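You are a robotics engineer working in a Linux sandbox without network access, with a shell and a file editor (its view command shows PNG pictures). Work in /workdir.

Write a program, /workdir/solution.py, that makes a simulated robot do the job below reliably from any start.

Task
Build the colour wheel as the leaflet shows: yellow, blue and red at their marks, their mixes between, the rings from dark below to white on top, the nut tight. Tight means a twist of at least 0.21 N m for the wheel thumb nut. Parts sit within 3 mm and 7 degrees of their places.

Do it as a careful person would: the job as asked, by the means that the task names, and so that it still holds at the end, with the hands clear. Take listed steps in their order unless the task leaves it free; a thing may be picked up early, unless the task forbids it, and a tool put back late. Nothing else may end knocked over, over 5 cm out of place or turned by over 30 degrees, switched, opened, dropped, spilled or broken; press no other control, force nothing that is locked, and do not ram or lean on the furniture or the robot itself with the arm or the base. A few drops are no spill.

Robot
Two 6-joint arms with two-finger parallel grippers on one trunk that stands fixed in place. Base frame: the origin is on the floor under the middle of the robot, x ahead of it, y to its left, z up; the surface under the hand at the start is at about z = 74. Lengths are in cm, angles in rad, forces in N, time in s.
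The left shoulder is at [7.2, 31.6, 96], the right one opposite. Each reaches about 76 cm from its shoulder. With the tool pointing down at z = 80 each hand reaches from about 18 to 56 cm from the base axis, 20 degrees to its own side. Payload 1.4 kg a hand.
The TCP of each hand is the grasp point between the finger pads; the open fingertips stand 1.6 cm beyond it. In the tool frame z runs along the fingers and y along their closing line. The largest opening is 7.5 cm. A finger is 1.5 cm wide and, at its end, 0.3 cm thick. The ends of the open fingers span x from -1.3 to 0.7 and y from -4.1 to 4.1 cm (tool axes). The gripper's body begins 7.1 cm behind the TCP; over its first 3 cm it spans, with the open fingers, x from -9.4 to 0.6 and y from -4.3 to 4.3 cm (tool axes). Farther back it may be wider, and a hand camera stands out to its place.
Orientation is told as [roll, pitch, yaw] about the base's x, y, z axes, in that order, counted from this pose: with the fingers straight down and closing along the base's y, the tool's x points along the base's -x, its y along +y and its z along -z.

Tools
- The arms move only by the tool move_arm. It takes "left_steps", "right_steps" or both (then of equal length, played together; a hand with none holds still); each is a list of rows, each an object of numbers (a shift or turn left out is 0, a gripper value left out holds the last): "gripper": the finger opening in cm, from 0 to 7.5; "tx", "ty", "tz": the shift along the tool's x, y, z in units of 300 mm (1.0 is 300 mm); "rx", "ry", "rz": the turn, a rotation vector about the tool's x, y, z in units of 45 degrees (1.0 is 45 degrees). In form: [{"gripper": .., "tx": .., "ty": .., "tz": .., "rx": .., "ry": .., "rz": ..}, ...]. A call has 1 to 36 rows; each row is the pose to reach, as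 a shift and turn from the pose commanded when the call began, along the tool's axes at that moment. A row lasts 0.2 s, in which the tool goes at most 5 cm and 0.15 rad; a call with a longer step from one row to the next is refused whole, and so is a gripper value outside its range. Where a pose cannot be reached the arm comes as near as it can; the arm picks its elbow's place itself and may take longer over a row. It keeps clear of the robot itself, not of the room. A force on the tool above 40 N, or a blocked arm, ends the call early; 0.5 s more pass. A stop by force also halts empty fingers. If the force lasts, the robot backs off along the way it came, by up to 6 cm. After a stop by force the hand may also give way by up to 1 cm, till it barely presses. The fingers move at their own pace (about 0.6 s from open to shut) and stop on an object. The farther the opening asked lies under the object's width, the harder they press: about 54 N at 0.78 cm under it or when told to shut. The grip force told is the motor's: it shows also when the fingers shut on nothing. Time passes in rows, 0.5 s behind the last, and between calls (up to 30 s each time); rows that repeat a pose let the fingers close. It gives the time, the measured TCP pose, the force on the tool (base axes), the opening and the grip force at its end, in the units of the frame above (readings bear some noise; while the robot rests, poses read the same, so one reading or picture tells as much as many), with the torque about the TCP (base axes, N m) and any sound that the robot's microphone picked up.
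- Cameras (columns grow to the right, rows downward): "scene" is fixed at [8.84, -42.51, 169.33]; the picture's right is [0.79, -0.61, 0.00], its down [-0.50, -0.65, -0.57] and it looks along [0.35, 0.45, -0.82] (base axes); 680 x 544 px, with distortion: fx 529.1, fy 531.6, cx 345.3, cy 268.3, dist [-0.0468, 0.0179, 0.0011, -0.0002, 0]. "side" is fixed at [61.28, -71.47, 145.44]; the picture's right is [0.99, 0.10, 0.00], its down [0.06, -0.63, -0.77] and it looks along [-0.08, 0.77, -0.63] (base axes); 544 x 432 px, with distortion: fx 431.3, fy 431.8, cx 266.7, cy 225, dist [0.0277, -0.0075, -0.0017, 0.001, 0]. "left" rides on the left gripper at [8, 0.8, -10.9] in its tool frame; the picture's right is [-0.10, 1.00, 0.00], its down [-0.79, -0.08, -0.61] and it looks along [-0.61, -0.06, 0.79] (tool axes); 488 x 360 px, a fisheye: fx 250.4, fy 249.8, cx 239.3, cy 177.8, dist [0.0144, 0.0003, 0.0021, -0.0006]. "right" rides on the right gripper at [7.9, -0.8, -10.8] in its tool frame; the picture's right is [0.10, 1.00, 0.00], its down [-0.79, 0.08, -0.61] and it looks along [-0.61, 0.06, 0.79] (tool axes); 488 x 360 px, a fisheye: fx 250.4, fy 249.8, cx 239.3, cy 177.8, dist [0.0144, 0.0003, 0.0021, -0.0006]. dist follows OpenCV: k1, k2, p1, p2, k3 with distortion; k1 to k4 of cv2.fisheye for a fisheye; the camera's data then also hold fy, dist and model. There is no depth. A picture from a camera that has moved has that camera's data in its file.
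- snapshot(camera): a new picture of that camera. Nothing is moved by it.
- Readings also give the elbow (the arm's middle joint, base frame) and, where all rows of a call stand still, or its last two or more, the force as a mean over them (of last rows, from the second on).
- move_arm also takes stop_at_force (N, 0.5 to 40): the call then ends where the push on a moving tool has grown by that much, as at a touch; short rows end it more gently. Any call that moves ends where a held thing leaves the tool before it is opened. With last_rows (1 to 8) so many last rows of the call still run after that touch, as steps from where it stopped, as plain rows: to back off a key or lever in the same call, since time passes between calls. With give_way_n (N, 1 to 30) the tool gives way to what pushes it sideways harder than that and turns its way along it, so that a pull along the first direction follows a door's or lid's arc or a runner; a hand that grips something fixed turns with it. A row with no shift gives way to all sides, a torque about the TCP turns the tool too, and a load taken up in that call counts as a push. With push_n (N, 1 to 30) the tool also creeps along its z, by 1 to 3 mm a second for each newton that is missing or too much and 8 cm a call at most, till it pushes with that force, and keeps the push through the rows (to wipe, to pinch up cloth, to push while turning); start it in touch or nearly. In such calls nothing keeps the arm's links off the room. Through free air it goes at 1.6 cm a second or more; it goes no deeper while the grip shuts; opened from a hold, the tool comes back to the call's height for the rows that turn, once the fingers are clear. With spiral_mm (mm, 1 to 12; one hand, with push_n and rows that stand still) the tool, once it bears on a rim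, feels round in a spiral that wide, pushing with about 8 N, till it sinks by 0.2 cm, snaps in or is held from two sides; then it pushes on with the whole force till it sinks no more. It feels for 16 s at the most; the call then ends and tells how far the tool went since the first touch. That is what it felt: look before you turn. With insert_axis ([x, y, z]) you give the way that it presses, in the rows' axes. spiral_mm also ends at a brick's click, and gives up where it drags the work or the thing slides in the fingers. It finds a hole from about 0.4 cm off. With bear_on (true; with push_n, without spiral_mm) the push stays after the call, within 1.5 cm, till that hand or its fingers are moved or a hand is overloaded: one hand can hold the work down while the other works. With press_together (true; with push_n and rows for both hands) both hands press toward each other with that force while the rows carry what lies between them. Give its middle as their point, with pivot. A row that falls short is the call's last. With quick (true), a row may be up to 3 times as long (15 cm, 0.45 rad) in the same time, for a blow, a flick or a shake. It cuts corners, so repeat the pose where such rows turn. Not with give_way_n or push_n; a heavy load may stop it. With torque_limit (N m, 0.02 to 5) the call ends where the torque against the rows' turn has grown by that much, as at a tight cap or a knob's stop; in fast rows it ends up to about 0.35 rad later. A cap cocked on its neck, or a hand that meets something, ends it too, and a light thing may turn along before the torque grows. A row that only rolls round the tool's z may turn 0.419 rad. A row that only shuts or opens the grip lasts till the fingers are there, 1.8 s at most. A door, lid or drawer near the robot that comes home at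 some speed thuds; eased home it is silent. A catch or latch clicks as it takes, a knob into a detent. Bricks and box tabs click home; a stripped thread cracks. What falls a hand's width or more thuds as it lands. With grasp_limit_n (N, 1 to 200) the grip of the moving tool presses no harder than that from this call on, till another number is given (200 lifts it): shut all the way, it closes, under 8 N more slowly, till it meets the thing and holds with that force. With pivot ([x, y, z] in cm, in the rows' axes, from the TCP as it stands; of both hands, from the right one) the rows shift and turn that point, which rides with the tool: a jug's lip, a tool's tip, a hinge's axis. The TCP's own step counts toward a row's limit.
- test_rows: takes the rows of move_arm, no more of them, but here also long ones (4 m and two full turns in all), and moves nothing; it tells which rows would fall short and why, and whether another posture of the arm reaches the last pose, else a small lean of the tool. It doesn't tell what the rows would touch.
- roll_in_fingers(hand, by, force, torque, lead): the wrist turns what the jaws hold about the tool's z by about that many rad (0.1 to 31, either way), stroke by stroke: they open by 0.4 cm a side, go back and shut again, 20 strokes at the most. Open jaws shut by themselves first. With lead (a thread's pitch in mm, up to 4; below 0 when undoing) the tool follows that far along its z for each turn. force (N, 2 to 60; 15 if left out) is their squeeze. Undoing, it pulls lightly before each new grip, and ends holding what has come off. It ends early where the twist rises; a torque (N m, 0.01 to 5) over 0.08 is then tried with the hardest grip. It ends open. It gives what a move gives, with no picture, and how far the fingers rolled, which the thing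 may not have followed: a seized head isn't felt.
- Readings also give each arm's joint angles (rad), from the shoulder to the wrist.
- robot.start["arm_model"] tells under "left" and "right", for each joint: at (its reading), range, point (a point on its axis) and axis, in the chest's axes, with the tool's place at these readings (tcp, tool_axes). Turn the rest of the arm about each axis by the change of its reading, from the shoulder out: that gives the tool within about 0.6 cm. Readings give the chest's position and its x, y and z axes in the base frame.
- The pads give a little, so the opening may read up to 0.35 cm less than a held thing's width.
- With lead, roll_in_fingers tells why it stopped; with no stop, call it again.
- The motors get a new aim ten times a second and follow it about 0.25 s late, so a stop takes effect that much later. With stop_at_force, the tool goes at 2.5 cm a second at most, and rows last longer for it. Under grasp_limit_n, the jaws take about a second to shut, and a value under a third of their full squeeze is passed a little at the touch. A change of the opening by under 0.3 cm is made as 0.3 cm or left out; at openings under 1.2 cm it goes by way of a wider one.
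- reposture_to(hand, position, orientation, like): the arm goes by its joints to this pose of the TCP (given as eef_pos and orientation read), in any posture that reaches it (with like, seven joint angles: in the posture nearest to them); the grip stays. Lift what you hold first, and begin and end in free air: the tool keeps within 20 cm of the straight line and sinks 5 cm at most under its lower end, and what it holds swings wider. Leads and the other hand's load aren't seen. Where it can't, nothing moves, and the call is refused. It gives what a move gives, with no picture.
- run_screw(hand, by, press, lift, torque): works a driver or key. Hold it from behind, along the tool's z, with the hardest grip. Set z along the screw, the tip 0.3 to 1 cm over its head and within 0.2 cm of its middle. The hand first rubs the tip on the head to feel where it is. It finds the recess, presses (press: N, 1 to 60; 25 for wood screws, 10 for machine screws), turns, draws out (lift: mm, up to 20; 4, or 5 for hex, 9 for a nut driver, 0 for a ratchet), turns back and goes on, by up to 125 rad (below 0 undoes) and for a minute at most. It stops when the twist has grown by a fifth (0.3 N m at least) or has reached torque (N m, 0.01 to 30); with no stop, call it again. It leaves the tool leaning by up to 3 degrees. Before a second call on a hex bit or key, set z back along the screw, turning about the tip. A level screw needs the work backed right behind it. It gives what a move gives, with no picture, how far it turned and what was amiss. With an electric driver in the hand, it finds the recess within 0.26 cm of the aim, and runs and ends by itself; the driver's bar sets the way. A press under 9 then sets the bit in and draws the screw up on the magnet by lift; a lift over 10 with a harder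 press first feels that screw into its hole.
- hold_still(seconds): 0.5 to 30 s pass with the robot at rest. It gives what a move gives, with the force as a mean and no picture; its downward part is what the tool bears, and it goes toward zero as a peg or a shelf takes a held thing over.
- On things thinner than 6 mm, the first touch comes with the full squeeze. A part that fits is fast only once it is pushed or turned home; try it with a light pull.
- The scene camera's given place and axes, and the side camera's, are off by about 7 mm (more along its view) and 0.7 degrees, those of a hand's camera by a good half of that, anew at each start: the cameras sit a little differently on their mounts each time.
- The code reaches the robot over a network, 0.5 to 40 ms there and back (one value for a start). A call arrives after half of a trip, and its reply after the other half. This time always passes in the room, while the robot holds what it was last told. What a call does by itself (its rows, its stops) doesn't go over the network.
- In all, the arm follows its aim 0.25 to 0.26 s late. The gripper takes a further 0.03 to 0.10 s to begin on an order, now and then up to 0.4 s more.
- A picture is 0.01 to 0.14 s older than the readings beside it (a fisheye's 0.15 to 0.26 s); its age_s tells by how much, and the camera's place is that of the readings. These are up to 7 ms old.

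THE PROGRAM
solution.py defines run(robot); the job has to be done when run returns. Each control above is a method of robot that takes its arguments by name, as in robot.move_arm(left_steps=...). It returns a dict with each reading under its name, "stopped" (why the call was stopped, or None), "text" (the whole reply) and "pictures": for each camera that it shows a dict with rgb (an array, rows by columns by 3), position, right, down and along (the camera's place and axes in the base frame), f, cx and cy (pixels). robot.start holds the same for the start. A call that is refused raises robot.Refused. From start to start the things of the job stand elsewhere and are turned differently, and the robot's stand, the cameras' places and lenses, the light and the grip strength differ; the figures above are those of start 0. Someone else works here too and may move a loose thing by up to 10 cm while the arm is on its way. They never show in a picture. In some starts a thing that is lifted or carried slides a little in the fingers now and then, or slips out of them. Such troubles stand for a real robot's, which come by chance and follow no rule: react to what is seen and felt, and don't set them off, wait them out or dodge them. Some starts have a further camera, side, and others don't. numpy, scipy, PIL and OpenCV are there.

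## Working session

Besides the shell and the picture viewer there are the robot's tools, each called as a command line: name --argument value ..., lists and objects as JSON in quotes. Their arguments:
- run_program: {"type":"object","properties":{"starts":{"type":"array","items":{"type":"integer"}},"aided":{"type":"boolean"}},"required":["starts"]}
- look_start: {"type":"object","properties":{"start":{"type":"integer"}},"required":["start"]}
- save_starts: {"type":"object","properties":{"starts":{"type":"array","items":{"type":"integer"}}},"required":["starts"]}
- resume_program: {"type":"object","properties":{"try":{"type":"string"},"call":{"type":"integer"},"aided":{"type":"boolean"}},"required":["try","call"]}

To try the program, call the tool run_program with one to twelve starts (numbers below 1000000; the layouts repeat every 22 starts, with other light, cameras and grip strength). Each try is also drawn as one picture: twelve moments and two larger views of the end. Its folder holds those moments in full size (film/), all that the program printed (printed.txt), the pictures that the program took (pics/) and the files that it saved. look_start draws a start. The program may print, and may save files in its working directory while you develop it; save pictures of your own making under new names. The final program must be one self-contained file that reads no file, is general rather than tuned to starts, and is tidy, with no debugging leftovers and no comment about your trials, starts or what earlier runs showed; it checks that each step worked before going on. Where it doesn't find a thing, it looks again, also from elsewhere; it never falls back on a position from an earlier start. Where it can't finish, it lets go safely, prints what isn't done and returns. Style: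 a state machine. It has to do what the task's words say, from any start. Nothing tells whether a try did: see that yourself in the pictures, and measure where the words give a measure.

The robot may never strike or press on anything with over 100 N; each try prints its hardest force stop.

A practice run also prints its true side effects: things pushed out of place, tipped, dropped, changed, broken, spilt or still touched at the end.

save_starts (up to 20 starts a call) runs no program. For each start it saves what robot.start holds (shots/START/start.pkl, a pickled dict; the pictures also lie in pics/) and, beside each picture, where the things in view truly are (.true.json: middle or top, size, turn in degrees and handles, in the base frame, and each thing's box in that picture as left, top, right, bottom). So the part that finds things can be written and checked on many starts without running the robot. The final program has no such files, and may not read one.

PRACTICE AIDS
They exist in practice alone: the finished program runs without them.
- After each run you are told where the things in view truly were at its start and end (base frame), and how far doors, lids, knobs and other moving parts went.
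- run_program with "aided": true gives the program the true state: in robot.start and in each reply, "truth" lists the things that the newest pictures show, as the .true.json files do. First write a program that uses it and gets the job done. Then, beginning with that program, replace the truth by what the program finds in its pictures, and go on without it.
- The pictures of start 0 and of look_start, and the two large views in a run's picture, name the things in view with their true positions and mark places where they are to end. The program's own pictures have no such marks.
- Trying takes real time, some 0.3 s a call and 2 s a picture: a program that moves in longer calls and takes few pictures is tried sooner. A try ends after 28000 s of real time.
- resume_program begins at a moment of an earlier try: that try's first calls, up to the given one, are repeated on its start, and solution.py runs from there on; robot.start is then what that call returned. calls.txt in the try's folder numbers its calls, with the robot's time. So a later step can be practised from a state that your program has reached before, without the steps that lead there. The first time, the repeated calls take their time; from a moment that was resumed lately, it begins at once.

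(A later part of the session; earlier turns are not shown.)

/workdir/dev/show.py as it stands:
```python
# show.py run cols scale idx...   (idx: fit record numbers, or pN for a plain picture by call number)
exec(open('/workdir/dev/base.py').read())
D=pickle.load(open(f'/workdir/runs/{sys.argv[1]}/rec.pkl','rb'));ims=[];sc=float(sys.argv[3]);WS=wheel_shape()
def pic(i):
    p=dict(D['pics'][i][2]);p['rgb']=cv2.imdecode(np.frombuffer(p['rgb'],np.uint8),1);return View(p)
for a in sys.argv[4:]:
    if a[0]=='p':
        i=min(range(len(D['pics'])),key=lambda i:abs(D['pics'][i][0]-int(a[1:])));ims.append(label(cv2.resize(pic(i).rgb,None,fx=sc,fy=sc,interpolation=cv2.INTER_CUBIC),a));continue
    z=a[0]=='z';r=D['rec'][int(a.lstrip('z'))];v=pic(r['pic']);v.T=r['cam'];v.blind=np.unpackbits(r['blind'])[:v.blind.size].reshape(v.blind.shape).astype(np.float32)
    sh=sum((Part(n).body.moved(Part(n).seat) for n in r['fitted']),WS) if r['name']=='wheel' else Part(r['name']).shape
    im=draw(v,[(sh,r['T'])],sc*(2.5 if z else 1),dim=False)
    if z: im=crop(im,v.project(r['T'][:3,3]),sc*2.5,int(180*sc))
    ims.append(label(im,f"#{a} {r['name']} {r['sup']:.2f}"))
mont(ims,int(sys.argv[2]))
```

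View /workdir/v/a.png

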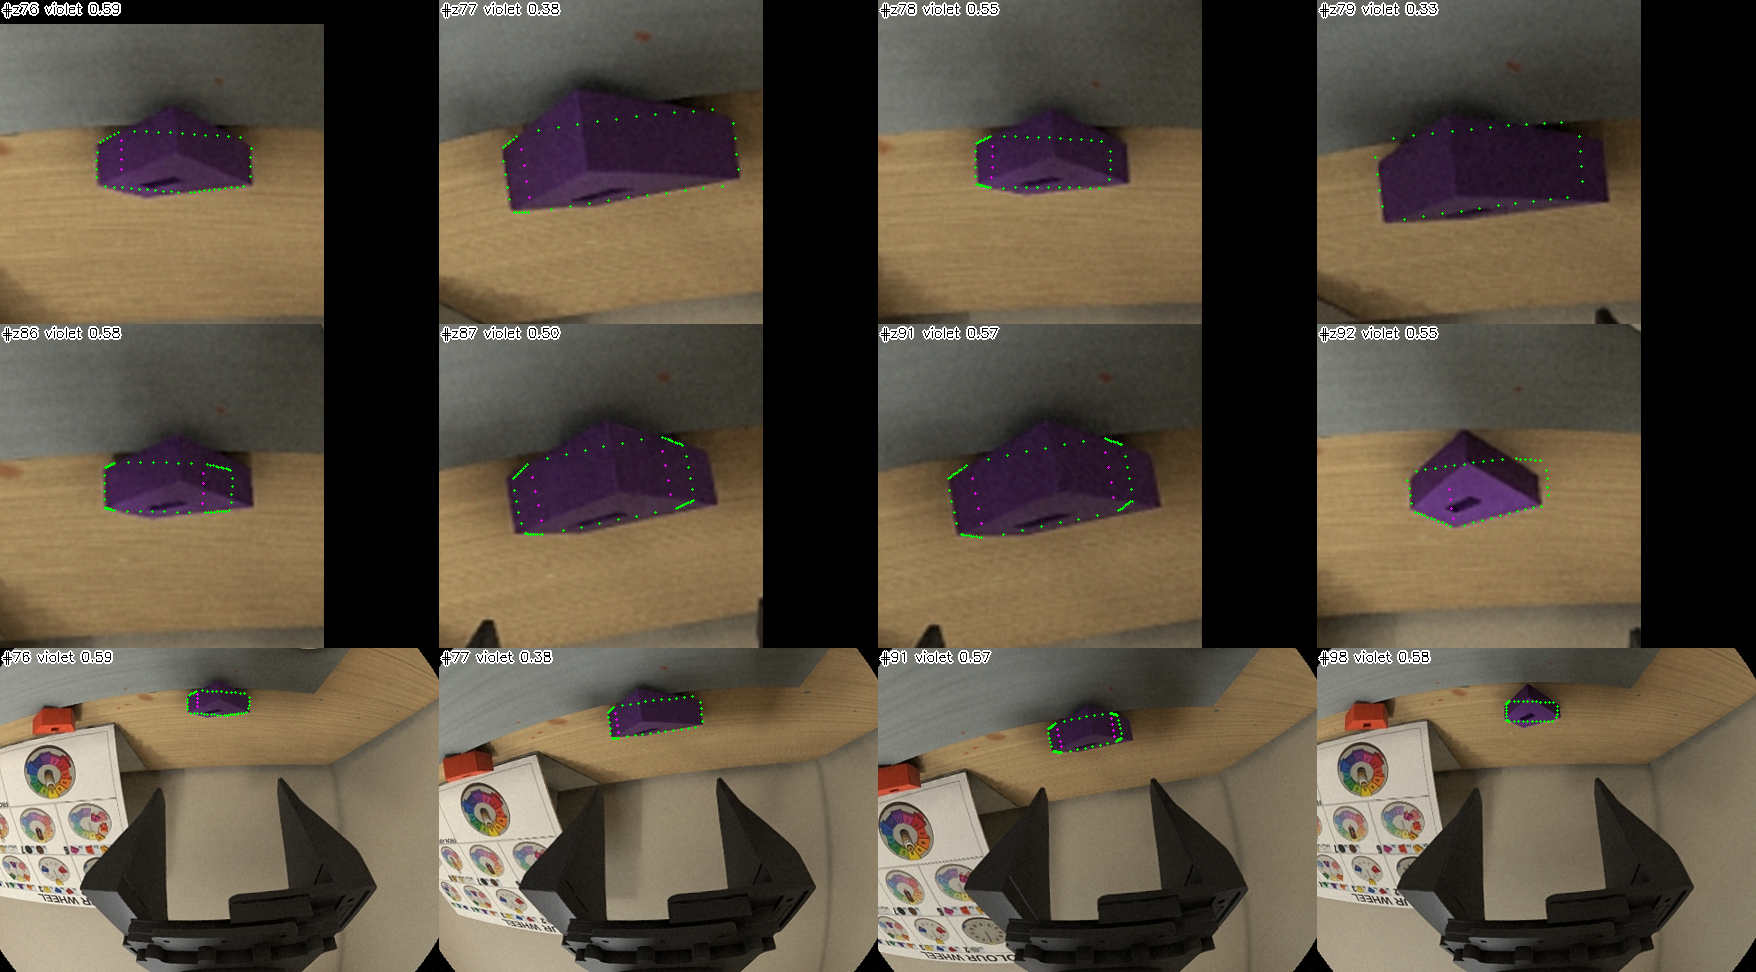

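```bash
cd /workdir; awk '/^S inspect lime/{f=1} /^S inspect magenta/{f=0} f' runs/021_start21/log.txt | grep -vE "^S (choose|decide)" | cut -c1-190 | sed -E 's/ +/ /g; s/move_arm None .*as far as the arm can//' | grep -v "wheel 0" | head -130
```

```text
S inspect lime c340 t854 a1 
 c341 r n14 at [ 39.49 -35.06 87.49] miss [-0.17 0.07 -0.09 0.17 0.28 -0.04] op7.51 tw0.00
 #124 lime 1.00/50 [-0.23 0.01 0.21 -1.81 0.37 0.72]
S pick lime c342 t858 a1 right cost3.9 lean10 finalTrue op5.7 directFalse at[ 37.5 -34.83 75.73] tilt21
 c343 r n16 at [ 36.95 -34.61 80.53] miss [-0. 0.12 -0.12 0. 0.17 -0.03] op5.70 tw0.00
 #125 lime 0.02/1 [-0.09 0.09 -0.16 0.05 -0.22 -0.22]
S inspect lime c344 t864 a2 
 c345 r n16 at [ 39.44 -35.18 87.94] miss [ 0.01 -0.06 -0.01 0.19 -0.31 0.08] op7.51 tw-0.01
 #126 lime 0.04/2 [ 0.29 0.17 0.04 -63.87 3.3 167.12]
S survey lime c346 t869 a3 
 c347 r n13 at [ 22.93 -50.97 100.29] miss [-0.07 0.03 0.29 -0.16 0.08 -0.32] op7.51 tw-0.01
 found {'lime': [32.0, -29.0], 'amber': [35.0, 35.0], 'vermilion': [65.0, 48.0], 'magenta': [65.0, -42.0], 'black': [59.0, -18.0], 'umber': [52.0, 21.0], 'ochre': [52.0, -37.0], 'sand': [4
S inspect lime c348 t874 a4 
 REPLY : row 12 (row 12: the arm would meet the robot's body; short by 1.5 cm and 0.07 rad)"]
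 c349 r n15 at [ 25.2 -33.6 93.88] miss [ 1.25 -4.3 3.63 0.85 5.63 -12.61] op7.51 tw-0.04
 #127 lime 0.80/64 [ 0.7 0.14 0.06 0.99 -0.34 -0.26]
S pick lime c350 t878 a4 right cost3.9 lean0 finalTrue op5.7 directFalse at[ 32.45 -28.84 74.9 ] tilt0
 RESYNC right
 c352 r n14 at [ 32.71 -28.67 79.79] miss [ 0.26 0.18 -0.03 0.82 -0.33 -0.04] op5.70 tw0.01
 #128 lime 0.96/64 [-0.72 0.11 -0.09 0.11 0.44 -0.2 ]
 c354 r n11 at [ 31.63 -28.49 75.89] miss [-0.11 0.25 -0.04 -0.05 0.01 -0.11] op5.70 tw-0.01
 c355 grip (0, 200) op3.81 59.3
 c356 r n6 at [ 31.94 -28.4 78.93] miss [ 0.31 0.14 0.03 0.22 -0.34 0.18] op3.81 tw0.01
 #129 lime 0.87/45 [-0.05 0.01 -0.12 0.06 -0.68 0.05]
S carry lime c357 t892 a4 
S set_down lime c357 t892 a4 
 c359 r n34 at [ 34.3 -28.24 79.19] miss [ 0.26 0.06 0.33 0.17 -0.6 -0.25] op3.81 tw0.01
 #130 lime 0.77/42 [-0. -0. -0. 0.12 -0.15 -0.13]
 c361 r n10 at [ 33.57 -28.26 75.87] miss [-0.46 0.04 0.31 -0.33 0.69 0.41] F [-0. -0. -1.5] op3.81 tw0.04
 c362 r n1 at [ 33.66 -28.28 75.93] miss [ 0.09 -0.02 0.06 -0.09 -0.24 0. ] op3.81 tw0.03
 c363 grip (5.3100000000000005,) op5.33 0.0
 c364 r n7 at [ 33.8 -28.22 79.28] miss [ 0.31 0.19 0.06 0.07 -0.32 0.33] op5.33 tw-0.02
S inspect lime c364 t910 a5 
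 REPLY : row 21 (row 21: the arm would meet the robot's body; short by 0.4 cm and 0.07 rad)"]
 c365 r n23 at [ 26.6 -28.71 90.15] miss [ 0.76 -0.15 -0.04 -4.38 1.77 7.5 ] op7.51 tw-0.05
 #131 lime 0.78/58 [-0.07 -0.13 -0.09 0.09 0.32 0.38]
S pick lime c366 t915 a5 right cost1.0 lean20 finalTrue op5.7 directTrue at[ 33.55 -28.12 74.9 ] tilt0
 RESYNC right
 REPLY : row 6 (row 6: the arm would meet the robot's body; short by 0.4 cm and 0.105 rad)"]
 c368 r n24 at [ 26.53 -28.61 89.69] miss [ -7. -0.77 9.67 -10.71 -7.95 95.53] op5.70 tw0.09
 #132 lime 0.80/61 [ 0.13 0.06 0.06 -0.48 0.08 -0.21]
 REPLY : row 11 (row 11: joint 6 at its end (1 is at the shoulder); short by 0.6 cm and 0.105 rad)']
 c371 r n31 at [ 27.44 -36.83 96.51] miss [ -6.22 -9.05 20.23 -14.49 -2.57 174.82] op5.70 tw-0.01
 REPLY : row 1 (row 1: joint 6 at its end (1 is at the shoulder); short by 1.1 cm and 0.14 rad)']
 c374 r n60 at [ 32.09 -23.09 81.11] miss [ -2.17 4.1 5.43 -0.91 -18.49 41.77] op5.70 tw0.00
 c375 r n7 at [ 25.19 -21.97 90.13] miss [ -6.9 1.12 5.02 1.87 -19.35 39.44] op5.70 tw-0.02
S inspect lime c375 t939 a6 
 RESYNC right
 REPLY : row 9 (row 9: the arm would meet the robot's body; short by 0.6 cm and 0.07 rad)"]
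 c377 r n12 at [ 25.63 -25.43 90.33] miss [ -0.26 3.18 0.08 16.79 2.99 -14.43] op7.51 tw-0.02
 #133 lime 0.91/66 [-0.13 -0.27 -0.04 -0.36 0.39 0.36]
S pick lime c378 t942 a6 right cost2.0 lean35 finalTrue op5.7 directTrue at[ 33.55 -28.33 74.9 ] tilt0
 REFUSED reposture_to it found no way there; nothing moved
 c379 r n20 at [ 32.92 -22.54 79.84] miss [ -0.59 5.34 -0.19 17.35 3.59 -13.35] op5.70 tw0.03
 #134 lime 0.79/57 [-0.17 0.18 0. -0.39 -0.04 -0.53]
 REPLY : row 3 (row 3: joint 6 at its end (1 is at the shoulder); short by 1.1 cm and 0.07 rad)']
 c381 r n15 at [ 33.01 -18.65 80.21] miss [ -0.32 9.05 3.98 29.61 6.32 -20.29] op5.70 tw0.01
 REPLY : row 1 (row 1: joint 6 at its end (1 is at the shoulder); short by 1.0 cm and 0.052 rad)']
 c382 r n26 at [ 33.34 -18.01 80.71] miss [ -0.33 10.29 5.08 62.4 13.53 -42.06] op5.70 tw0.00
 c383 r n7 at [ 38.74 -25.36 93.23] miss [ 5.41 -7.35 8.52 61.2 10.57 -42.59] op5.70 tw-0.02
S inspect lime c383 t955 a7 
 RESYNC right
 REPLY : row 31 (row 31: the arm would meet the robot's body; short by 0.4 cm and 0.07 rad)"]
 REPLY : row 1 (row 1: the arm would meet the robot's body; short by 0.3 cm and 0.035 rad)"]
 c386 r n39 at [ 25.06 -25.71 90.24] miss [ -0.53 2.97 0.05 19.17 14.53 -16.39] op7.51 tw0.01
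 #135 lime 0.92/67 [ 0.08 0.16 -0.01 0.51 0.69 0.25]
S pick lime c387 t963 a7 right cost4.0 lean20 finalTrue op5.7 directTrue at[ 33.45 -27.99 74.9 ] tilt0
 RESYNC right
 c389 r n18 at [ 33.62 -27.93 79.97] miss [ 0.19 -0.2 -0.05 -0.16 -0.11 -0.03] op5.70 tw0.03
 #136 lime 0.96/66 [ 0.05 -0.11 -0.04 -0.55 0.62 -0.22]
 c391 r n11 at [ 33.32 -27.81 76.02] miss [-0.15 0.02 -0.16 0.25 -0.16 -0.32] op5.70 tw0.01
 c392 grip (0, 200) op3.81 59.8
 c393 r n6 at [ 33.42 -27.73 79.3 ] miss [ 0.09 0.07 0.28 0.19 -0.39 -0. ] op3.81 tw0.04
 #137 lime 0.82/38 [-0.08 0.02 -0.03 -0.08 -0.59 -0.2 ]
S carry lime c394 t978 a7 
S fit_block lime c394 t978 a7 
 c395 r n30 at [49.26 -4.24 83.95] miss [ 0.03 -0. 0.35 0.26 -0.33 0.12] op3.81 tw-0.04
 c396 r n11 at [49.15 -4.08 81.28] miss [-0.07 0.15 0.18 -0.25 -0.18 -0.34] op3.81 tw0.02
 #138 lime 0.87/41 [ 0.01 0.02 -0.02 -0.22 0.53 -0.18]
 MISS [-0.11 0.19 2.35 -0.47 -0.33 -0.24]
 c398 r n11 at [49.11 -4.31 80.67] miss [-0.06 0.15 1.08 -0. -0.14 -0.22] op3.81 tw0.01
 OVER [0.01 0. 1.75 0.15 0.2 0.13]
 c399 r n2 at [49.12 -4.32 80.67] miss [ 0.01 -0.01 0. -0.04 -0.03 -0.02] F [-0. -0. -4.] op3.81 tw0.03
 OVER [0.03 0. 1.75 0.15 0.14 0.11]
 c400 r n5 at [49.07 -4.51 82.11] miss [-0.05 -0.19 -0.56 -0.23 0.32 -0.03] op3.81 tw0.05
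 c401 r n11 at [49.13 -4.3 81.06] miss [-0.04 0.16 0.12 0.14 -0.53 -0. ] op3.81 tw0.00
 #140 lime 0.81/39 [-0.01 -0. 0.01 -0.1 0.13 0.04]
 MISS [-0.02 -0. 2.07 0.27 0.13 0.35]
 c403 r n11 at [48.99 -4.34 80.7 ] miss [-0.2 0.12 0.97 -0.11 -0.08 -0.42] op3.81 tw0.01
 OVER [-0.09 -0.15 1.7 -0.49 0.15 -0.42]
 c404 r n2 at [48.93 -4.41 80.73] miss [-0.06 -0.07 0.03 -0.14 0.06 -0.11] F [-0. -0. -4.] op3.81 tw0.01
 OVER [-0.09 -0.23 1.74 -0.63 0.1 -0.53]
 c405 r n5 at [49.08 -4.51 82.28] miss [ 0.15 -0.11 -0.45 -0.26 0.2 -0.21] op3.81 tw0.02
 c406 r n11 at [49.33 -4.41 81.22] miss [ 0.15 0.05 0.15 0.16 -0.39 -0.05] op3.81 tw0.04
 #142 lime 0.85/40 [-0. 0. 0. -0.17 -0.02 -0.01]
 MISS [ 0.17 0.08 2.22 -0.09 0.3 0.02]
 c408 r n11 at [49.03 -4.47 80.74] miss [ 0.03 -0.07 1.04 -0.06 -0.32 -0.49] op3.81 tw0.07
 OVER [ 0. -0.17 1.74 -0.2 -0.11 -0.44]
 c409 r n2 at [49.01 -4.5 80.69] miss [-0.02 -0.03 -0.05 -0.07 0.01 -0.02] F [-0. -0. -4.] op3.81 tw0.04
 OVER [ 0.01 -0.21 1.69 -0.26 -0.15 -0.46]
 c410 r n5 at [49.06 -4.43 82.77] miss [ 0.05 0.06 0.08 0.01 0.03 -0.07] op3.81 tw0.06
 c411 r n11 at [48.95 -4.34 81.2 ] miss [-0.05 0.06 0.14 -0.1 -0.26 -0.33] op3.81 tw0.03
 #144 lime 0.85/40 [-0. -0. 0. -0.08 0.06 -0.08]
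 MISS [-0.11 -0.14 2.22 -0.36 -0.04 -0.1 ]
 c413 r n11 at [49.15 -4.32 80.73] miss [-0.02 0.06 1.04 -0.06 -0.47 -0.41] op3.81 tw-0.01
 OVER [ 0.03 0.02 1.75 0.17 -0.13 -0.08]
 c414 r n2 at [49.17 -4.35 80.73] miss [ 0.02 -0.03 0. -0.1 -0.07 -0.04] F [-0. -0. -4.] op3.81 tw0.00
 OVER [ 0.07 0.02 1.75 0.14 -0.24 -0.12]
 c415 r n5 at [49.18 -4.43 82.5 ] miss [ 0. -0.08 -0.22 -0. -0.13 -0.1 ] op3.81 tw0.00
 c416 r n11 at [49.13 -4.44 81.22] miss [-0.04 -0.06 0.19 0.03 -0.04 -0.16] op3.81 tw0.03
 #146 lime 0.83/39 [ 0. 0. -0. -0.14 0.04 -0.01]
 MISS [ 0.03 -0.08 2.25 -0.06 0.28 0.25]
 c418 r n11 at [49.24 -4.22 79.86] miss [ 0.05 0.08 0.23 -0.02 -0.2 -0.24] op3.81 tw0.06
 OVER [-0.03 0.16 0.89 0.07 -0.15 -0.09]
 c419 r n5 at [49.22 -4.25 78.97] miss [-0.02 -0.03 0.2 0.09 -0.16 -0. ] F [-0. -0. -2.] op3.81 tw0.07
 c420 r n1 at [49.24 -4.28 78.95] miss [ 0.01 -0.03 -0.02 -0.11 -0.04 -0.04] op3.81 tw0.05
 c421 grip (4.51,) op4.51 0.1
 c422 r n7 at [49.35 -4.31 82.37] miss [-0.01 -0.02 -0.24 -0.14 -0.09 -0.06] op4.51 tw0.00
S check lime c422 t1053 a7 
 #148 lime 0.63/44 [ 0.11 -0.11 0.03 -1.1 0.21 -1.14]
S inspect amber c423 t1053 a1 
 c424 r n25 at [ 22.89 -50.86 100.21] miss [-0.11 0.14 0.21 -0.63 -0.14 -0.13] op7.51 tw0.05
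 c425 l n12 at [36.96 35.68 87.22] miss [ 0.03 0.01 -0.18 -0.2 0.45 0.16] op7.51 tw0.00
 #150 sand 0.81/34 [-0.42 0.01 -0.11 1.16 0.81 0.67]
 #151 amber 0.82/56 [-0.08 0.32 -0.4 -0.91 2.09 2.72]
S pick amber c426 t1064 a1 left cost4.3 lean10 finalTrue op5.7 directFalse at[34.94 35.66 74.9 ] tilt0
 c427 l n8 at [34.75 35.65 80.13] miss [-0.05 0.01 0.18 0.14 -0.15 0.29] op5.70 tw0.06
 #152 amber 0.89/64 [-0.03 -0. -0.06 -0.13 -0.48 -0.37]
 c429 l n11 at [34.61 35.59 75.94] miss [-0.16 -0.06 -0.15 0.15 0.21 0.13] op5.70 tw0.00
 c430 grip (0, 200) op3.81 59.7
```

```bash
cd /workdir; awk '/^S inspect vermilion/{f=1} /^S inspect magenta/{f=0} f' runs/021_start4/log.txt | grep -E "^S (pick|fit|regr|set)|MISS|OVER|grip|#.*verm" | cut -c1-190 | sed -E 's/ +/ /g' | head -130 | awk '/MISS|OVER/{printf "%s", $0; next} {print}' | cut -c1-400; for n in 0 4 21; do awk '/^S fit_/{if(c)printf "%d ", c; c=0} /MISS/{c++} END{print c}' runs/021_start$n/log.txt; done
```

```text
 #136 vermilion 1.00/68 [-0.6 0.89 -0.43 -0.16 0.88 0.27]
S pick vermilion c351 t907 a1 left cost5.4 lean40 finalFalse op6.8 directFalse at[65.25 38.62 76.1 ] tilt0
 #137 vermilion 0.98/68 [ 0.01 -0.15 -0.08 0.03 -1.01 0.16]
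 c356 grip (0, 15) op4.84 9.7
 #138 vermilion 0.98/53 [-0.33 -0.01 -0.25 -0.48 -0.32 0.3 ]
S set_down vermilion c358 t926 a1 
 #139 vermilion 0.97/53 [ 0.01 0. 0.01 -0.24 0.15 -0.01]
 c363 grip (6.3,) op6.28 0.1
 #141 vermilion 1.00/68 [ 0.38 -0.08 0.18 0.21 -0.83 0.4 ]
S pick vermilion c366 t941 a2 left cost5.5 lean40 finalFalse op6.8 directFalse at[65.65 38.38 76.1 ] tilt0
 #142 vermilion 0.97/67 [-0.23 -0.05 -0.04 -0.21 -0.93 -0.08]
 c371 grip (0, 15) op4.80 14.4
 #143 vermilion 0.94/53 [-0.23 -0.03 -0.09 -0.31 -0.65 0.51]
S set_down vermilion c373 t960 a2 
 #144 vermilion 0.93/51 [ 0.02 -0. -0.01 0.12 -0.05 -0.04]
 c378 grip (6.06,) op6.08 0.0
 #146 vermilion 0.97/66 [-0.42 0.24 -0.1 -0.32 0.64 1.17]
S pick vermilion c381 t977 a3 left cost0.7 lean15 finalTrue op5.7 directTrue at[51.6 39.87 76.1 ] tilt0
 #147 vermilion 0.99/66 [-0.13 -0.02 -0.09 0.42 0.1 -0.27]
 c385 grip (0, 200) op3.78 58.8
 #148 vermilion 0.97/49 [-0.19 0.01 -0.13 -0.09 -1.39 0.34]
S fit_block vermilion c387 t991 a3 
 #149 vermilion 0.89/48 [-0.03 -0.04 0.07 -0.09 -0.87 0.04]
 MISS [-0.09 -0.26 2.06 -1. -0.01 0.14] OVER [ 0.04 -0.01 1.59 0.16 -0.09 -0.03] OVER [-0. 0.02 1.55 0.24 0. -0.06] #151 vermilion 0.89/46 [ 0.01 0. -0.05 0.14 1.23 0.23]
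 MISS [ 0.02 0.19 2.3 1.37 0. -0.25] OVER [ 0.05 -0.08 1.69 0.08 0.12 -0.07] OVER [ 0.07 0.03 1.36 0.4 0.04 -0.08] #153 vermilion 0.91/49 [-0.04 -0. 0.07 -0.01 -1.44 0.2 ]
 MISS [ 0.01 -0.15 2.22 -1.25 -0.11 -0.27] OVER [-0.04 0.03 1.56 -0.18 0.01 -0.08] OVER [-0.04 0.06 1.48 -0.07 -0.02 -0.08] #155 vermilion 0.84/47 [-0.02 -0. 0.01 0.01 -0.4 0.13]
 MISS [-0.07 0.04 2.11 -0.6 0.15 0.13] OVER [ 0.14 -0.1 1.61 -0.14 -0.04 -0.47] OVER [ 0.14 -0.06 1.53 -0.03 -0.07 -0.48] #157 vermilion 0.88/48 [ 0. -0. 0.01 -0. 0.36 -0. ]
 MISS [ 0.07 -0.13 2.23 0.22 -0.11 -0.19] OVER [-0. 0.27 1.47 0.42 0.1 0.08] OVER [0.01 0.29 1.47 0.48 0.08 0.07] #159 vermilion 0.86/46 [ 0.02 -0. -0.05 0.15 0.94 -0.09]
 MISS [0.07 0.18 2.24 1.01 0.25 0.27] OVER [-0.1 0. 1.57 0.29 0.15 -0.22] OVER [-0.1 0. 1.57 0.29 0.13 -0.28] #161 vermilion 0.84/46 [-0.02 0. 0.04 0.01 -0.95 0.13]
 MISS [-0.02 -0.04 2.07 -0.72 0.03 -0.21] OVER [-0.08 0. 1.52 -0.01 0.08 -0.25] OVER [-0.08 0.05 1.51 0.1 0.06 -0.26] #163 vermilion 0.84/47 [-0.01 0. 0.01 0.04 -0.12 0.06]
 MISS [-0.13 0.06 2.22 -0.36 0.02 -0.24] OVER [ 0.19 -0.24 1.49 -0.02 -0.18 0.23] OVER [ 0.18 -0.21 1.41 0.09 -0.21 0.22]S regrasp vermilion c428 t1100 a3 
S set_down vermilion c428 t1100 a4 
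 #165 vermilion 0.93/48 [ 0.02 -0.01 0. 0.11 2.28 -0.06]
 c433 grip (5.279999999999999,) op5.30 0.0
 #166 vermilion 0.95/63 [-0.11 0.02 -0.2 0.04 0.14 0.78]
S pick vermilion c436 t1118 a5 left cost0.5 lean15 finalTrue op5.7 directTrue at[42.41 47.79 76.1 ] tilt0
 #167 vermilion 1.00/66 [ 0.06 -0.1 0.02 0.1 -0.63 -0.19]
 c440 grip (0, 200) op3.78 59.4
 #168 vermilion 0.95/48 [ 0.02 -0.03 0.03 -0.02 -1.28 0.32]
S fit_block vermilion c442 t1130 a5 
 #169 vermilion 0.88/49 [-0.02 -0.01 0.04 0.02 -0.88 0.2 ]
 MISS [-0.01 -0.04 2.13 -0.97 -0.02 -0.35] OVER [-0.14 0.08 1.55 0.28 0.08 -0.17] OVER [-0.15 0.08 1.55 0.28 0.1 -0.06] #171 vermilion 0.89/49 [-0.02 -0. 0.03 0.03 -0.17 0.21]
 MISS [ 0.05 -0.05 2.22 -0.15 0.16 -0.07] OVER [-0.03 0.04 1.53 0.24 0.11 0.05] OVER [-0.03 0.07 1.53 0.29 0.09 0.04] #173 vermilion 0.83/46 [-0.01 0. -0. 0.03 -0.38 0.13]
 MISS [-0.09 -0.02 2.15 -0.29 0.03 -0.46] OVER [ 0.05 0.03 1.6 -0.05 -0. 0.36] OVER [0.02 0.09 1.6 0.09 0.07 0.32] #175 vermilion 0.85/46 [ 0.02 0. 0.05 -0.01 -0.1 0.08]
 MISS [ 0.04 0.03 2.09 -0.05 0.01 0.24] OVER [-0.04 0.08 1.62 -0.03 -0.16 -0.15] OVER [-0.03 0.13 1.62 0.08 -0.18 -0.15] #177 vermilion 0.86/47 [-0.01 0. 0.03 0.06 0.13 0.08]
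 MISS [ 0.01 -0.06 2.21 -0.07 -0.1 -0.01] OVER [ 0.07 0.16 1.51 0.38 0.05 -0.06] OVER [ 0.08 0.21 1.51 0.5 0.02 -0.07] #179 vermilion 0.84/46 [-0. -0. -0. 0.03 -0.21 0.04]
 MISS [ 0.06 0.08 2.12 0.01 0.08 -0.12] OVER [-0.09 0.01 1.55 0.05 0.09 -0.18] OVER [-0.1 0.09 1.5 0.17 0.12 -0.2 ] #181 vermilion 0.85/47 [-0.01 -0. 0.03 0.09 0.18 0.01]
 MISS [-0.09 -0.11 2.24 0.15 0.21 0.06] OVER [ 0.07 0.14 1.61 -0.01 -0.17 -0.28] OVER [ 0.13 0.18 1.53 0.15 -0.21 -0.22] #183 vermilion 0.84/47 [-0. 0. 0.01 0.03 -0.01 0.02]
 MISS [ 0.07 0.09 2.22 -0.24 -0.04 -0.13] OVER [-0.02 -0.04 1.5 0.28 -0.01 0.07] OVER [-0.06 -0.02 1.46 0.36 0.1 0.1 ]S regrasp vermilion c483 t1239 a5 
S set_down vermilion c483 t1239 a6 
 #185 vermilion 0.92/48 [ 0.03 -0.01 -0.06 0.12 0.92 -0.06]
 c488 grip (5.279999999999999,) op5.30 0.0
 #186 vermilion 0.96/63 [ 0.05 -0.05 -0.18 0.21 0.33 1.15]
S pick vermilion c491 t1256 a7 left cost0.8 lean25 finalTrue op5.7 directTrue at[42.67 47.79 76.1 ] tilt0
 #187 vermilion 0.99/66 [-0.01 0.03 0.06 0.32 -1.06 -0.36]
 c495 grip (0, 200) op3.78 58.6
 #188 vermilion 0.91/43 [-0.01 -0.03 -0.01 -0.02 0.15 0.2 ]
S fit_block vermilion c497 t1270 a7 
 #189 vermilion 0.89/42 [-0.02 -0. 0.01 0.24 0.1 0.03]
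 MISS [-0.02 0.05 2.05 0.44 0.35 -0.23] OVER [ 0. -0.01 1.72 -0.13 -0.1 -0.08] OVER [-0.05 0.05 1.71 -0.03 -0.14 -0.17] #191 vermilion 0.90/43 [ 0. 0. 0.01 0.17 -0.52 0.19]
 MISS [ 0.01 0.05 2.14 -0.65 0. -0.18] OVER [-0.15 -0.08 1.76 -0.06 0.21 0.06] OVER [-0.12 -0.03 1.75 0.04 0.11 -0.08] #193 vermilion 0.72/38 [ 0.06 -0. -0.01 0.04 -1.59 0.06]
 MISS [-0.01 -0.01 2.3 -1.54 0.21 -0.06] OVER [ 0.05 0. 1.62 0.03 -0.12 0.01] OVER [ 0.09 -0.02 1.62 -0.02 -0.25 0.07] #195 vermilion 0.92/43 [-0.06 -0. 0.01 0.09 1.55 -0.07]
 MISS [ 0.07 -0.05 2.15 1.62 0.21 0.03] OVER [-0.13 0.17 1.68 0.23 -0.19 -0.24] OVER [-0.12 0.16 1.68 0.2 -0.2 -0.23] #197 vermilion 0.74/37 [ 0.04 -0. 0.01 0. -1.56 -0.11]
 MISS [-0.12 0.04 2.27 -1.62 -0.02 0.13] OVER [ 0.13 -0.04 1.61 0.05 -0.18 0.02] OVER [ 0.08 0. 1.54 0.09 -0.41 -0.07] #199 vermilion 0.79/40 [-0. 0. -0.01 -0.04 0. -0.01]
 MISS [ 0.07 -0.04 2.11 -0.16 -0.17 -0.13] OVER [-0.02 0.17 1.65 0.29 -0.04 0.09] OVER [-0.03 0.16 1.65 0.27 -0.04 0.09]
2 1 1 3 1 2 1 1 1 1 1 3 1 1 1 1 1 2
1 2 1 1 1 1 2 1 1 4 8 8 8 2 1 1 3 1 1 1 2
1 1 1 1 1 1 1 1 5 1 1 1 2 1 1 2 1 1
```

```bash
cd /workdir; awk '/^S check white/{f=1} f' runs/021_start21/log.txt | grep -vE "^S (choose|decide)" | cut -c1-190 | sed -E 's/ +/ /g; s/move_arm None .*as far as the arm can//' | awk '/^S run_nut/{g=1} !g{print} g&&/^S/{print; next} g&&/#/{printf "[%s %s] ", $3, $7; next} g&&/tw/{match($0,/tw-?[0-9.]+/); printf "%s ", substr($0,RSTART+2,RLENGTH-2); next} g&&/REPLY/{printf "STOP "}' | cut -c1-900 | head -90; grep "found" runs/021_start21/log.txt | head -2
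```

```text
S check white c629 t1578 a1 
 #224 white 0.59/32 [-0.03 -0.02 0.12 -0.26 -0.65 -0.7 ]
 #225 wheel 0.58/347 [ 0.02 -0.06 0.07 0.04 -0.17 0.33]
S survey nut c630 t1578 a1 
 c631 l n28 at [ 23.03 50.85 100.35] miss [ 0.03 -0.15 0.35 0.49 -0.57 0.26] op7.51 tw0.04
 found {'nut': [55.0, 5.0]}
S inspect nut c632 t1586 a2 
 c633 l n24 at [52.3 5.51 88.85] miss [-0.19 -0.23 -0.03 -0.34 0.5 -0.33] op7.51 tw0.00
 #226 nut 0.23/12 [-0.14 -0.02 -0.09 1.87 -0.61 1.08]
S survey nut c634 t1592 a3 
 c635 l n24 at [ 23.01 50.91 100.17] miss [ 0.01 -0.09 0.17 0.34 -0.1 0.6 ] op7.51 tw-0.04
 found {'nut': [55.0, 5.0]}
S inspect nut c636 t1599 a4 
 c637 l n20 at [43.34 10.42 96.77] miss [-0.11 -0.03 -0.49 0.25 1.04 -0.09] op7.51 tw0.00
 #227 nut 0.28/16 [-0.05 0.03 -0.06 1.12 3.8 9.1 ]
S survey nut c638 t1604 a5 
 c639 l n20 at [22.87 50.82 99.97] miss [-0.13 -0.18 -0.03 0.14 0.39 0.35] op7.51 tw-0.03
 found {'nut': [55.0, 5.0]}
S inspect nut c640 t1610 a6 
 c641 r n25 at [47.76 0.79 92.01] miss [-0.43 0.61 -0.02 0.63 0.42 2. ] op7.47 tw0.01
 #228 nut 0.30/17 [-0.28 0.22 -0.09 -3.64 5.63 -0.13]
S survey nut c642 t1617 a7 
 c643 r n25 at [ 23.21 -51.03 100.09] miss [ 0.21 -0.03 0.09 -0.38 -0.53 -0.01] op7.47 tw0.03
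 found {'nut': [55.0, 5.0]}
S inspect nut c644 t1624 a8 
 c645 r n26 at [48.97 1.51 87.46] miss [-0.4 0.5 0.12 0.5 0.4 1.54] op7.47 tw0.01
 #229 nut 0.54/26 [-0.74 0.93 -0.16 -1.38 0.74 5.45]
S inspect nut c646 t1630 a9 
 c647 r n26 at [ 22.89 -50.94 100.15] miss [-0.11 0.06 0.15 -0.3 -0.56 -0.98] op7.47 tw0.02
 c648 l n20 at [39.69 12.72 95.52] miss [ 0.03 -0.08 0.21 -0.32 -0.3 -0.19] op7.51 tw0.03
 #230 nut 0.15/11 [-0.01 -0.26 0.03 3.94 5.39 -0.06]
S survey nut c649 t1643 a10 
 c650 l n20 at [23. 51.16 99.53] miss [ 0. 0.16 -0.47 -0.45 0.87 0.78] op7.51 tw-0.02
 c652 l n21 at [39.51 7.81 98.17] miss [ 0.16 -0.44 -0.33 -0.21 0.09 -0.1 ] op7.51 tw0.02
 found {'nut': [51.0, -26.0]}
S inspect nut c653 t1654 a11 
 c654 l n11 at [ 35.54 -7.48 100.46] miss [-0.03 -0.2 -0.01 -0.33 0.09 -0.28] op7.51 tw0.02
 #231 nut 0.83/43 [ 0.06 -0.29 0.28 -0.52 -2.92 -4.21]
S pick nut c655 t1658 a11 right cost1.1 lean25 finalTrue op5.0 directTrue at[ 50.6 -26.15 76.24] tilt5
 c656 l n26 at [ 22.89 51.06 100.11] miss [-0.11 0.06 0.11 0.47 0.42 0.78] op7.51 tw0.02
 c657 r n19 at [ 50.25 -26.03 81.28] miss [ 0.03 0.07 -0.23 -0.02 -0.05 0.25] op5.00 tw-0.01
 #232 nut 0.83/46 [ 0.33 -0.39 -0.03 1.11 3.47 -0.83]
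 c659 r n12 at [ 50.52 -26.37 77.62] miss [-0.08 0.24 -0.07 0.18 0.25 0.25] op5.00 tw0.04
 c660 grip (0, 200) op3.11 59.7
 c661 r n6 at [ 50.46 -26.42 80.37] miss [-0.07 0.01 -0.26 -0.02 0.34 0. ] op3.11 tw0.01
 #233 nut 0.98/35 [-0.02 0.01 0.1 0.07 1.46 -0.03]
S carry nut c662 t1679 a11 
S fit_nut nut c662 t1679 a11 
 c663 r n21 at [43.6 1.25 91.68] miss [-0.07 0.05 -0.11 0.12 -0.34 0.56] op3.11 tw-0.03
 c664 r n11 at [43.46 1.11 89.14] miss [-0.21 -0.08 -0.14 -0.45 0.09 0.26] op3.11 tw0.03
 #234 nut 0.92/33 [-0.03 0. 0.05 0.05 0.15 -0.02]
 #235 wheel 0.65/369 [-0.05 0.08 0.12 0.43 -0.01 0.23]
 MISS [-0.06 0.17 0.4 -0.07 1.02 0.03]
 c666 r n11 at [43.47 0.98 88.81] miss [-0.37 -0.23 0.33 -0.73 0.5 0.16] op3.11 tw-0.01
 c667 r n24 at [43.17 1.88 88.1 ] miss [ 0.14 0.07 -0.24 -0.52 -0.52 0.89] F [-0. -0. -3.] op3.07 tw0.05
 OVER [ 0.07 -0.15 -0.63 -0.83 -0.3 -119.11]
 c668 r n1 at [43.17 1.88 88.1 ] miss [0. 0. 0. 0. 0. 0.] op3.07 tw0.03
 c669 grip (4.57,) op4.59 0.0
 c670 r n6 at [43.09 2.09 90.91] miss [-0.09 0.2 -0.29 0.05 0.01 -0. ] op4.59 tw-0.01
S check nut c670 t1706 a11 
 #236 nut 0.87/45 [ 0.02 0.13 0.23 0.44 2.07 -0.66]
 #237 wheel 0.59/334 [ 0.1 0.16 0.33 0.23 -0.26 -0.16]
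S take_nut nut c671 t1706 a11 
 c672 r n25 at [ 23.04 -50.71 99.95] miss [ 0.04 0.29 -0.05 0.63 -0.29 0.92] op7.47 tw0.00
 c673 l n24 at [43.49 1.65 91.96] miss [ 0.03 -0.08 -0.13 -0.12 -0.09 -0.05] op4.70 tw-0.05
 #238 nut 0.83/42 [-0.12 -0.18 -0.22 -0.56 2.66 -0.24]
 c675 l n11 at [43.42 1.54 88.1 ] miss [ 0.01 -0.02 0.02 -0.2 -0.05 0.23] op4.70 tw-0.03
S run_nut nut c675 t1724 a11 
-0.01 0.09 0.08 [0.80/34 -0.12] -0.04 0.06 0.01 [0.81/34 -0.02] 0.00 0.03 0.03 [0.83/38 0.83] -0.04 0.04 0.06 [0.82/37 -0.03] -0.04 0.07 0.05 [0.83/38 0.8] 0.00 STOP 0.00 S tighten nut c708 t1826 a11 
0.01 0.03 0.06 0.07 0.07 0.11 0.02 [0.76/41 0.04] S run_nut nut c717 t1837 a12 
-0.02 STOP -0.09 S tighten nut c720 t1842 a12 
0.01 0.02 0.01 0.07 0.06 0.06 -0.01 [0.76/38 -0.04] S run_nut nut c729 t1853 a13 
-0.02 0.06 -0.06 [0.88/39 1.28] 0.00 0.06 -0.02 [0.86/39 1.22] -0.01 0.07 -0.04 [0.84/37 -0.01] 0.02 0.05 -0.04 [0.83/36 0.78] -0.01 0.10 -0.01 [0.83/36 0.02] -0.02 0.06 0.04 [0.82/35 0.62] -0.01 0.05 -0.03 [0.83/36 0.74] -0.02 0.09 -0.04 [0.83/39 0.01] -0.04 0.06 -0.02 [0.83/36 -0.09] -0.01 0.04 -0.02 [0.83/34 0.97] 0.00 0.05 -0.02 [0.82/38 -0.03] 0.00 0.07 -0.04 [0.76/33 0.73] -0.01 STOP -0.06 S tighten nut c804 t2096 a13 
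0.01 0.09 0.11 0.10 0.09 0.10 -0.04 [0.73/38 0.06] S run_nut nut c813 t2106 a14 
-0.04 STOP 0.05 S recover nut c816 t2116 a15 
-0.01 0.00 S withdraw nut c819 t2121 a16 
-0.07 
   found {'red': [34.0, -18.0], 'blue': [52.0, 44.0], 'yellow': [43.0, 42.0], 'orange': [67.0, -29.0], 'violet': [68.0, 20.0], 'green': [36.0, 22.0], 'indigo': [50.0, -45.0], 'teal': [43.0, -17.0], 'lime': [38.0, -35.0], 'amber': [35.0, 35.0], 'vermilion': [65.0, 48.0], 'magenta': [66.0, -42.0], 'black': [59.0, -18.0], 'umber': [52.0, 21.0], 'ochre': [52.0, -37.0], 'sand': [43.0, 30.0], 'white': [62.0, 37.0]}
   found {'lime': [32.0, -29.0], 'amber': [35.0, 35.0], 'vermilion': [65.0, 48.0], 'magenta': [65.0, -42.0], 'black': [59.0, -18.0], 'umber': [52.0, 21.0], 'ochre': [52.0, -37.0], 'sand': [43.0, 30.0], 'white': [61.0, 37.0]}
```

```bash
cd /workdir; python dev/show.py 021_start21 3 1.0 p632 226 231; cp v/a.png v/b.png; python dev/show.py 021_start4 3 1.3 z149 z150 z169 150 170 200
```

```text
(no output)
```

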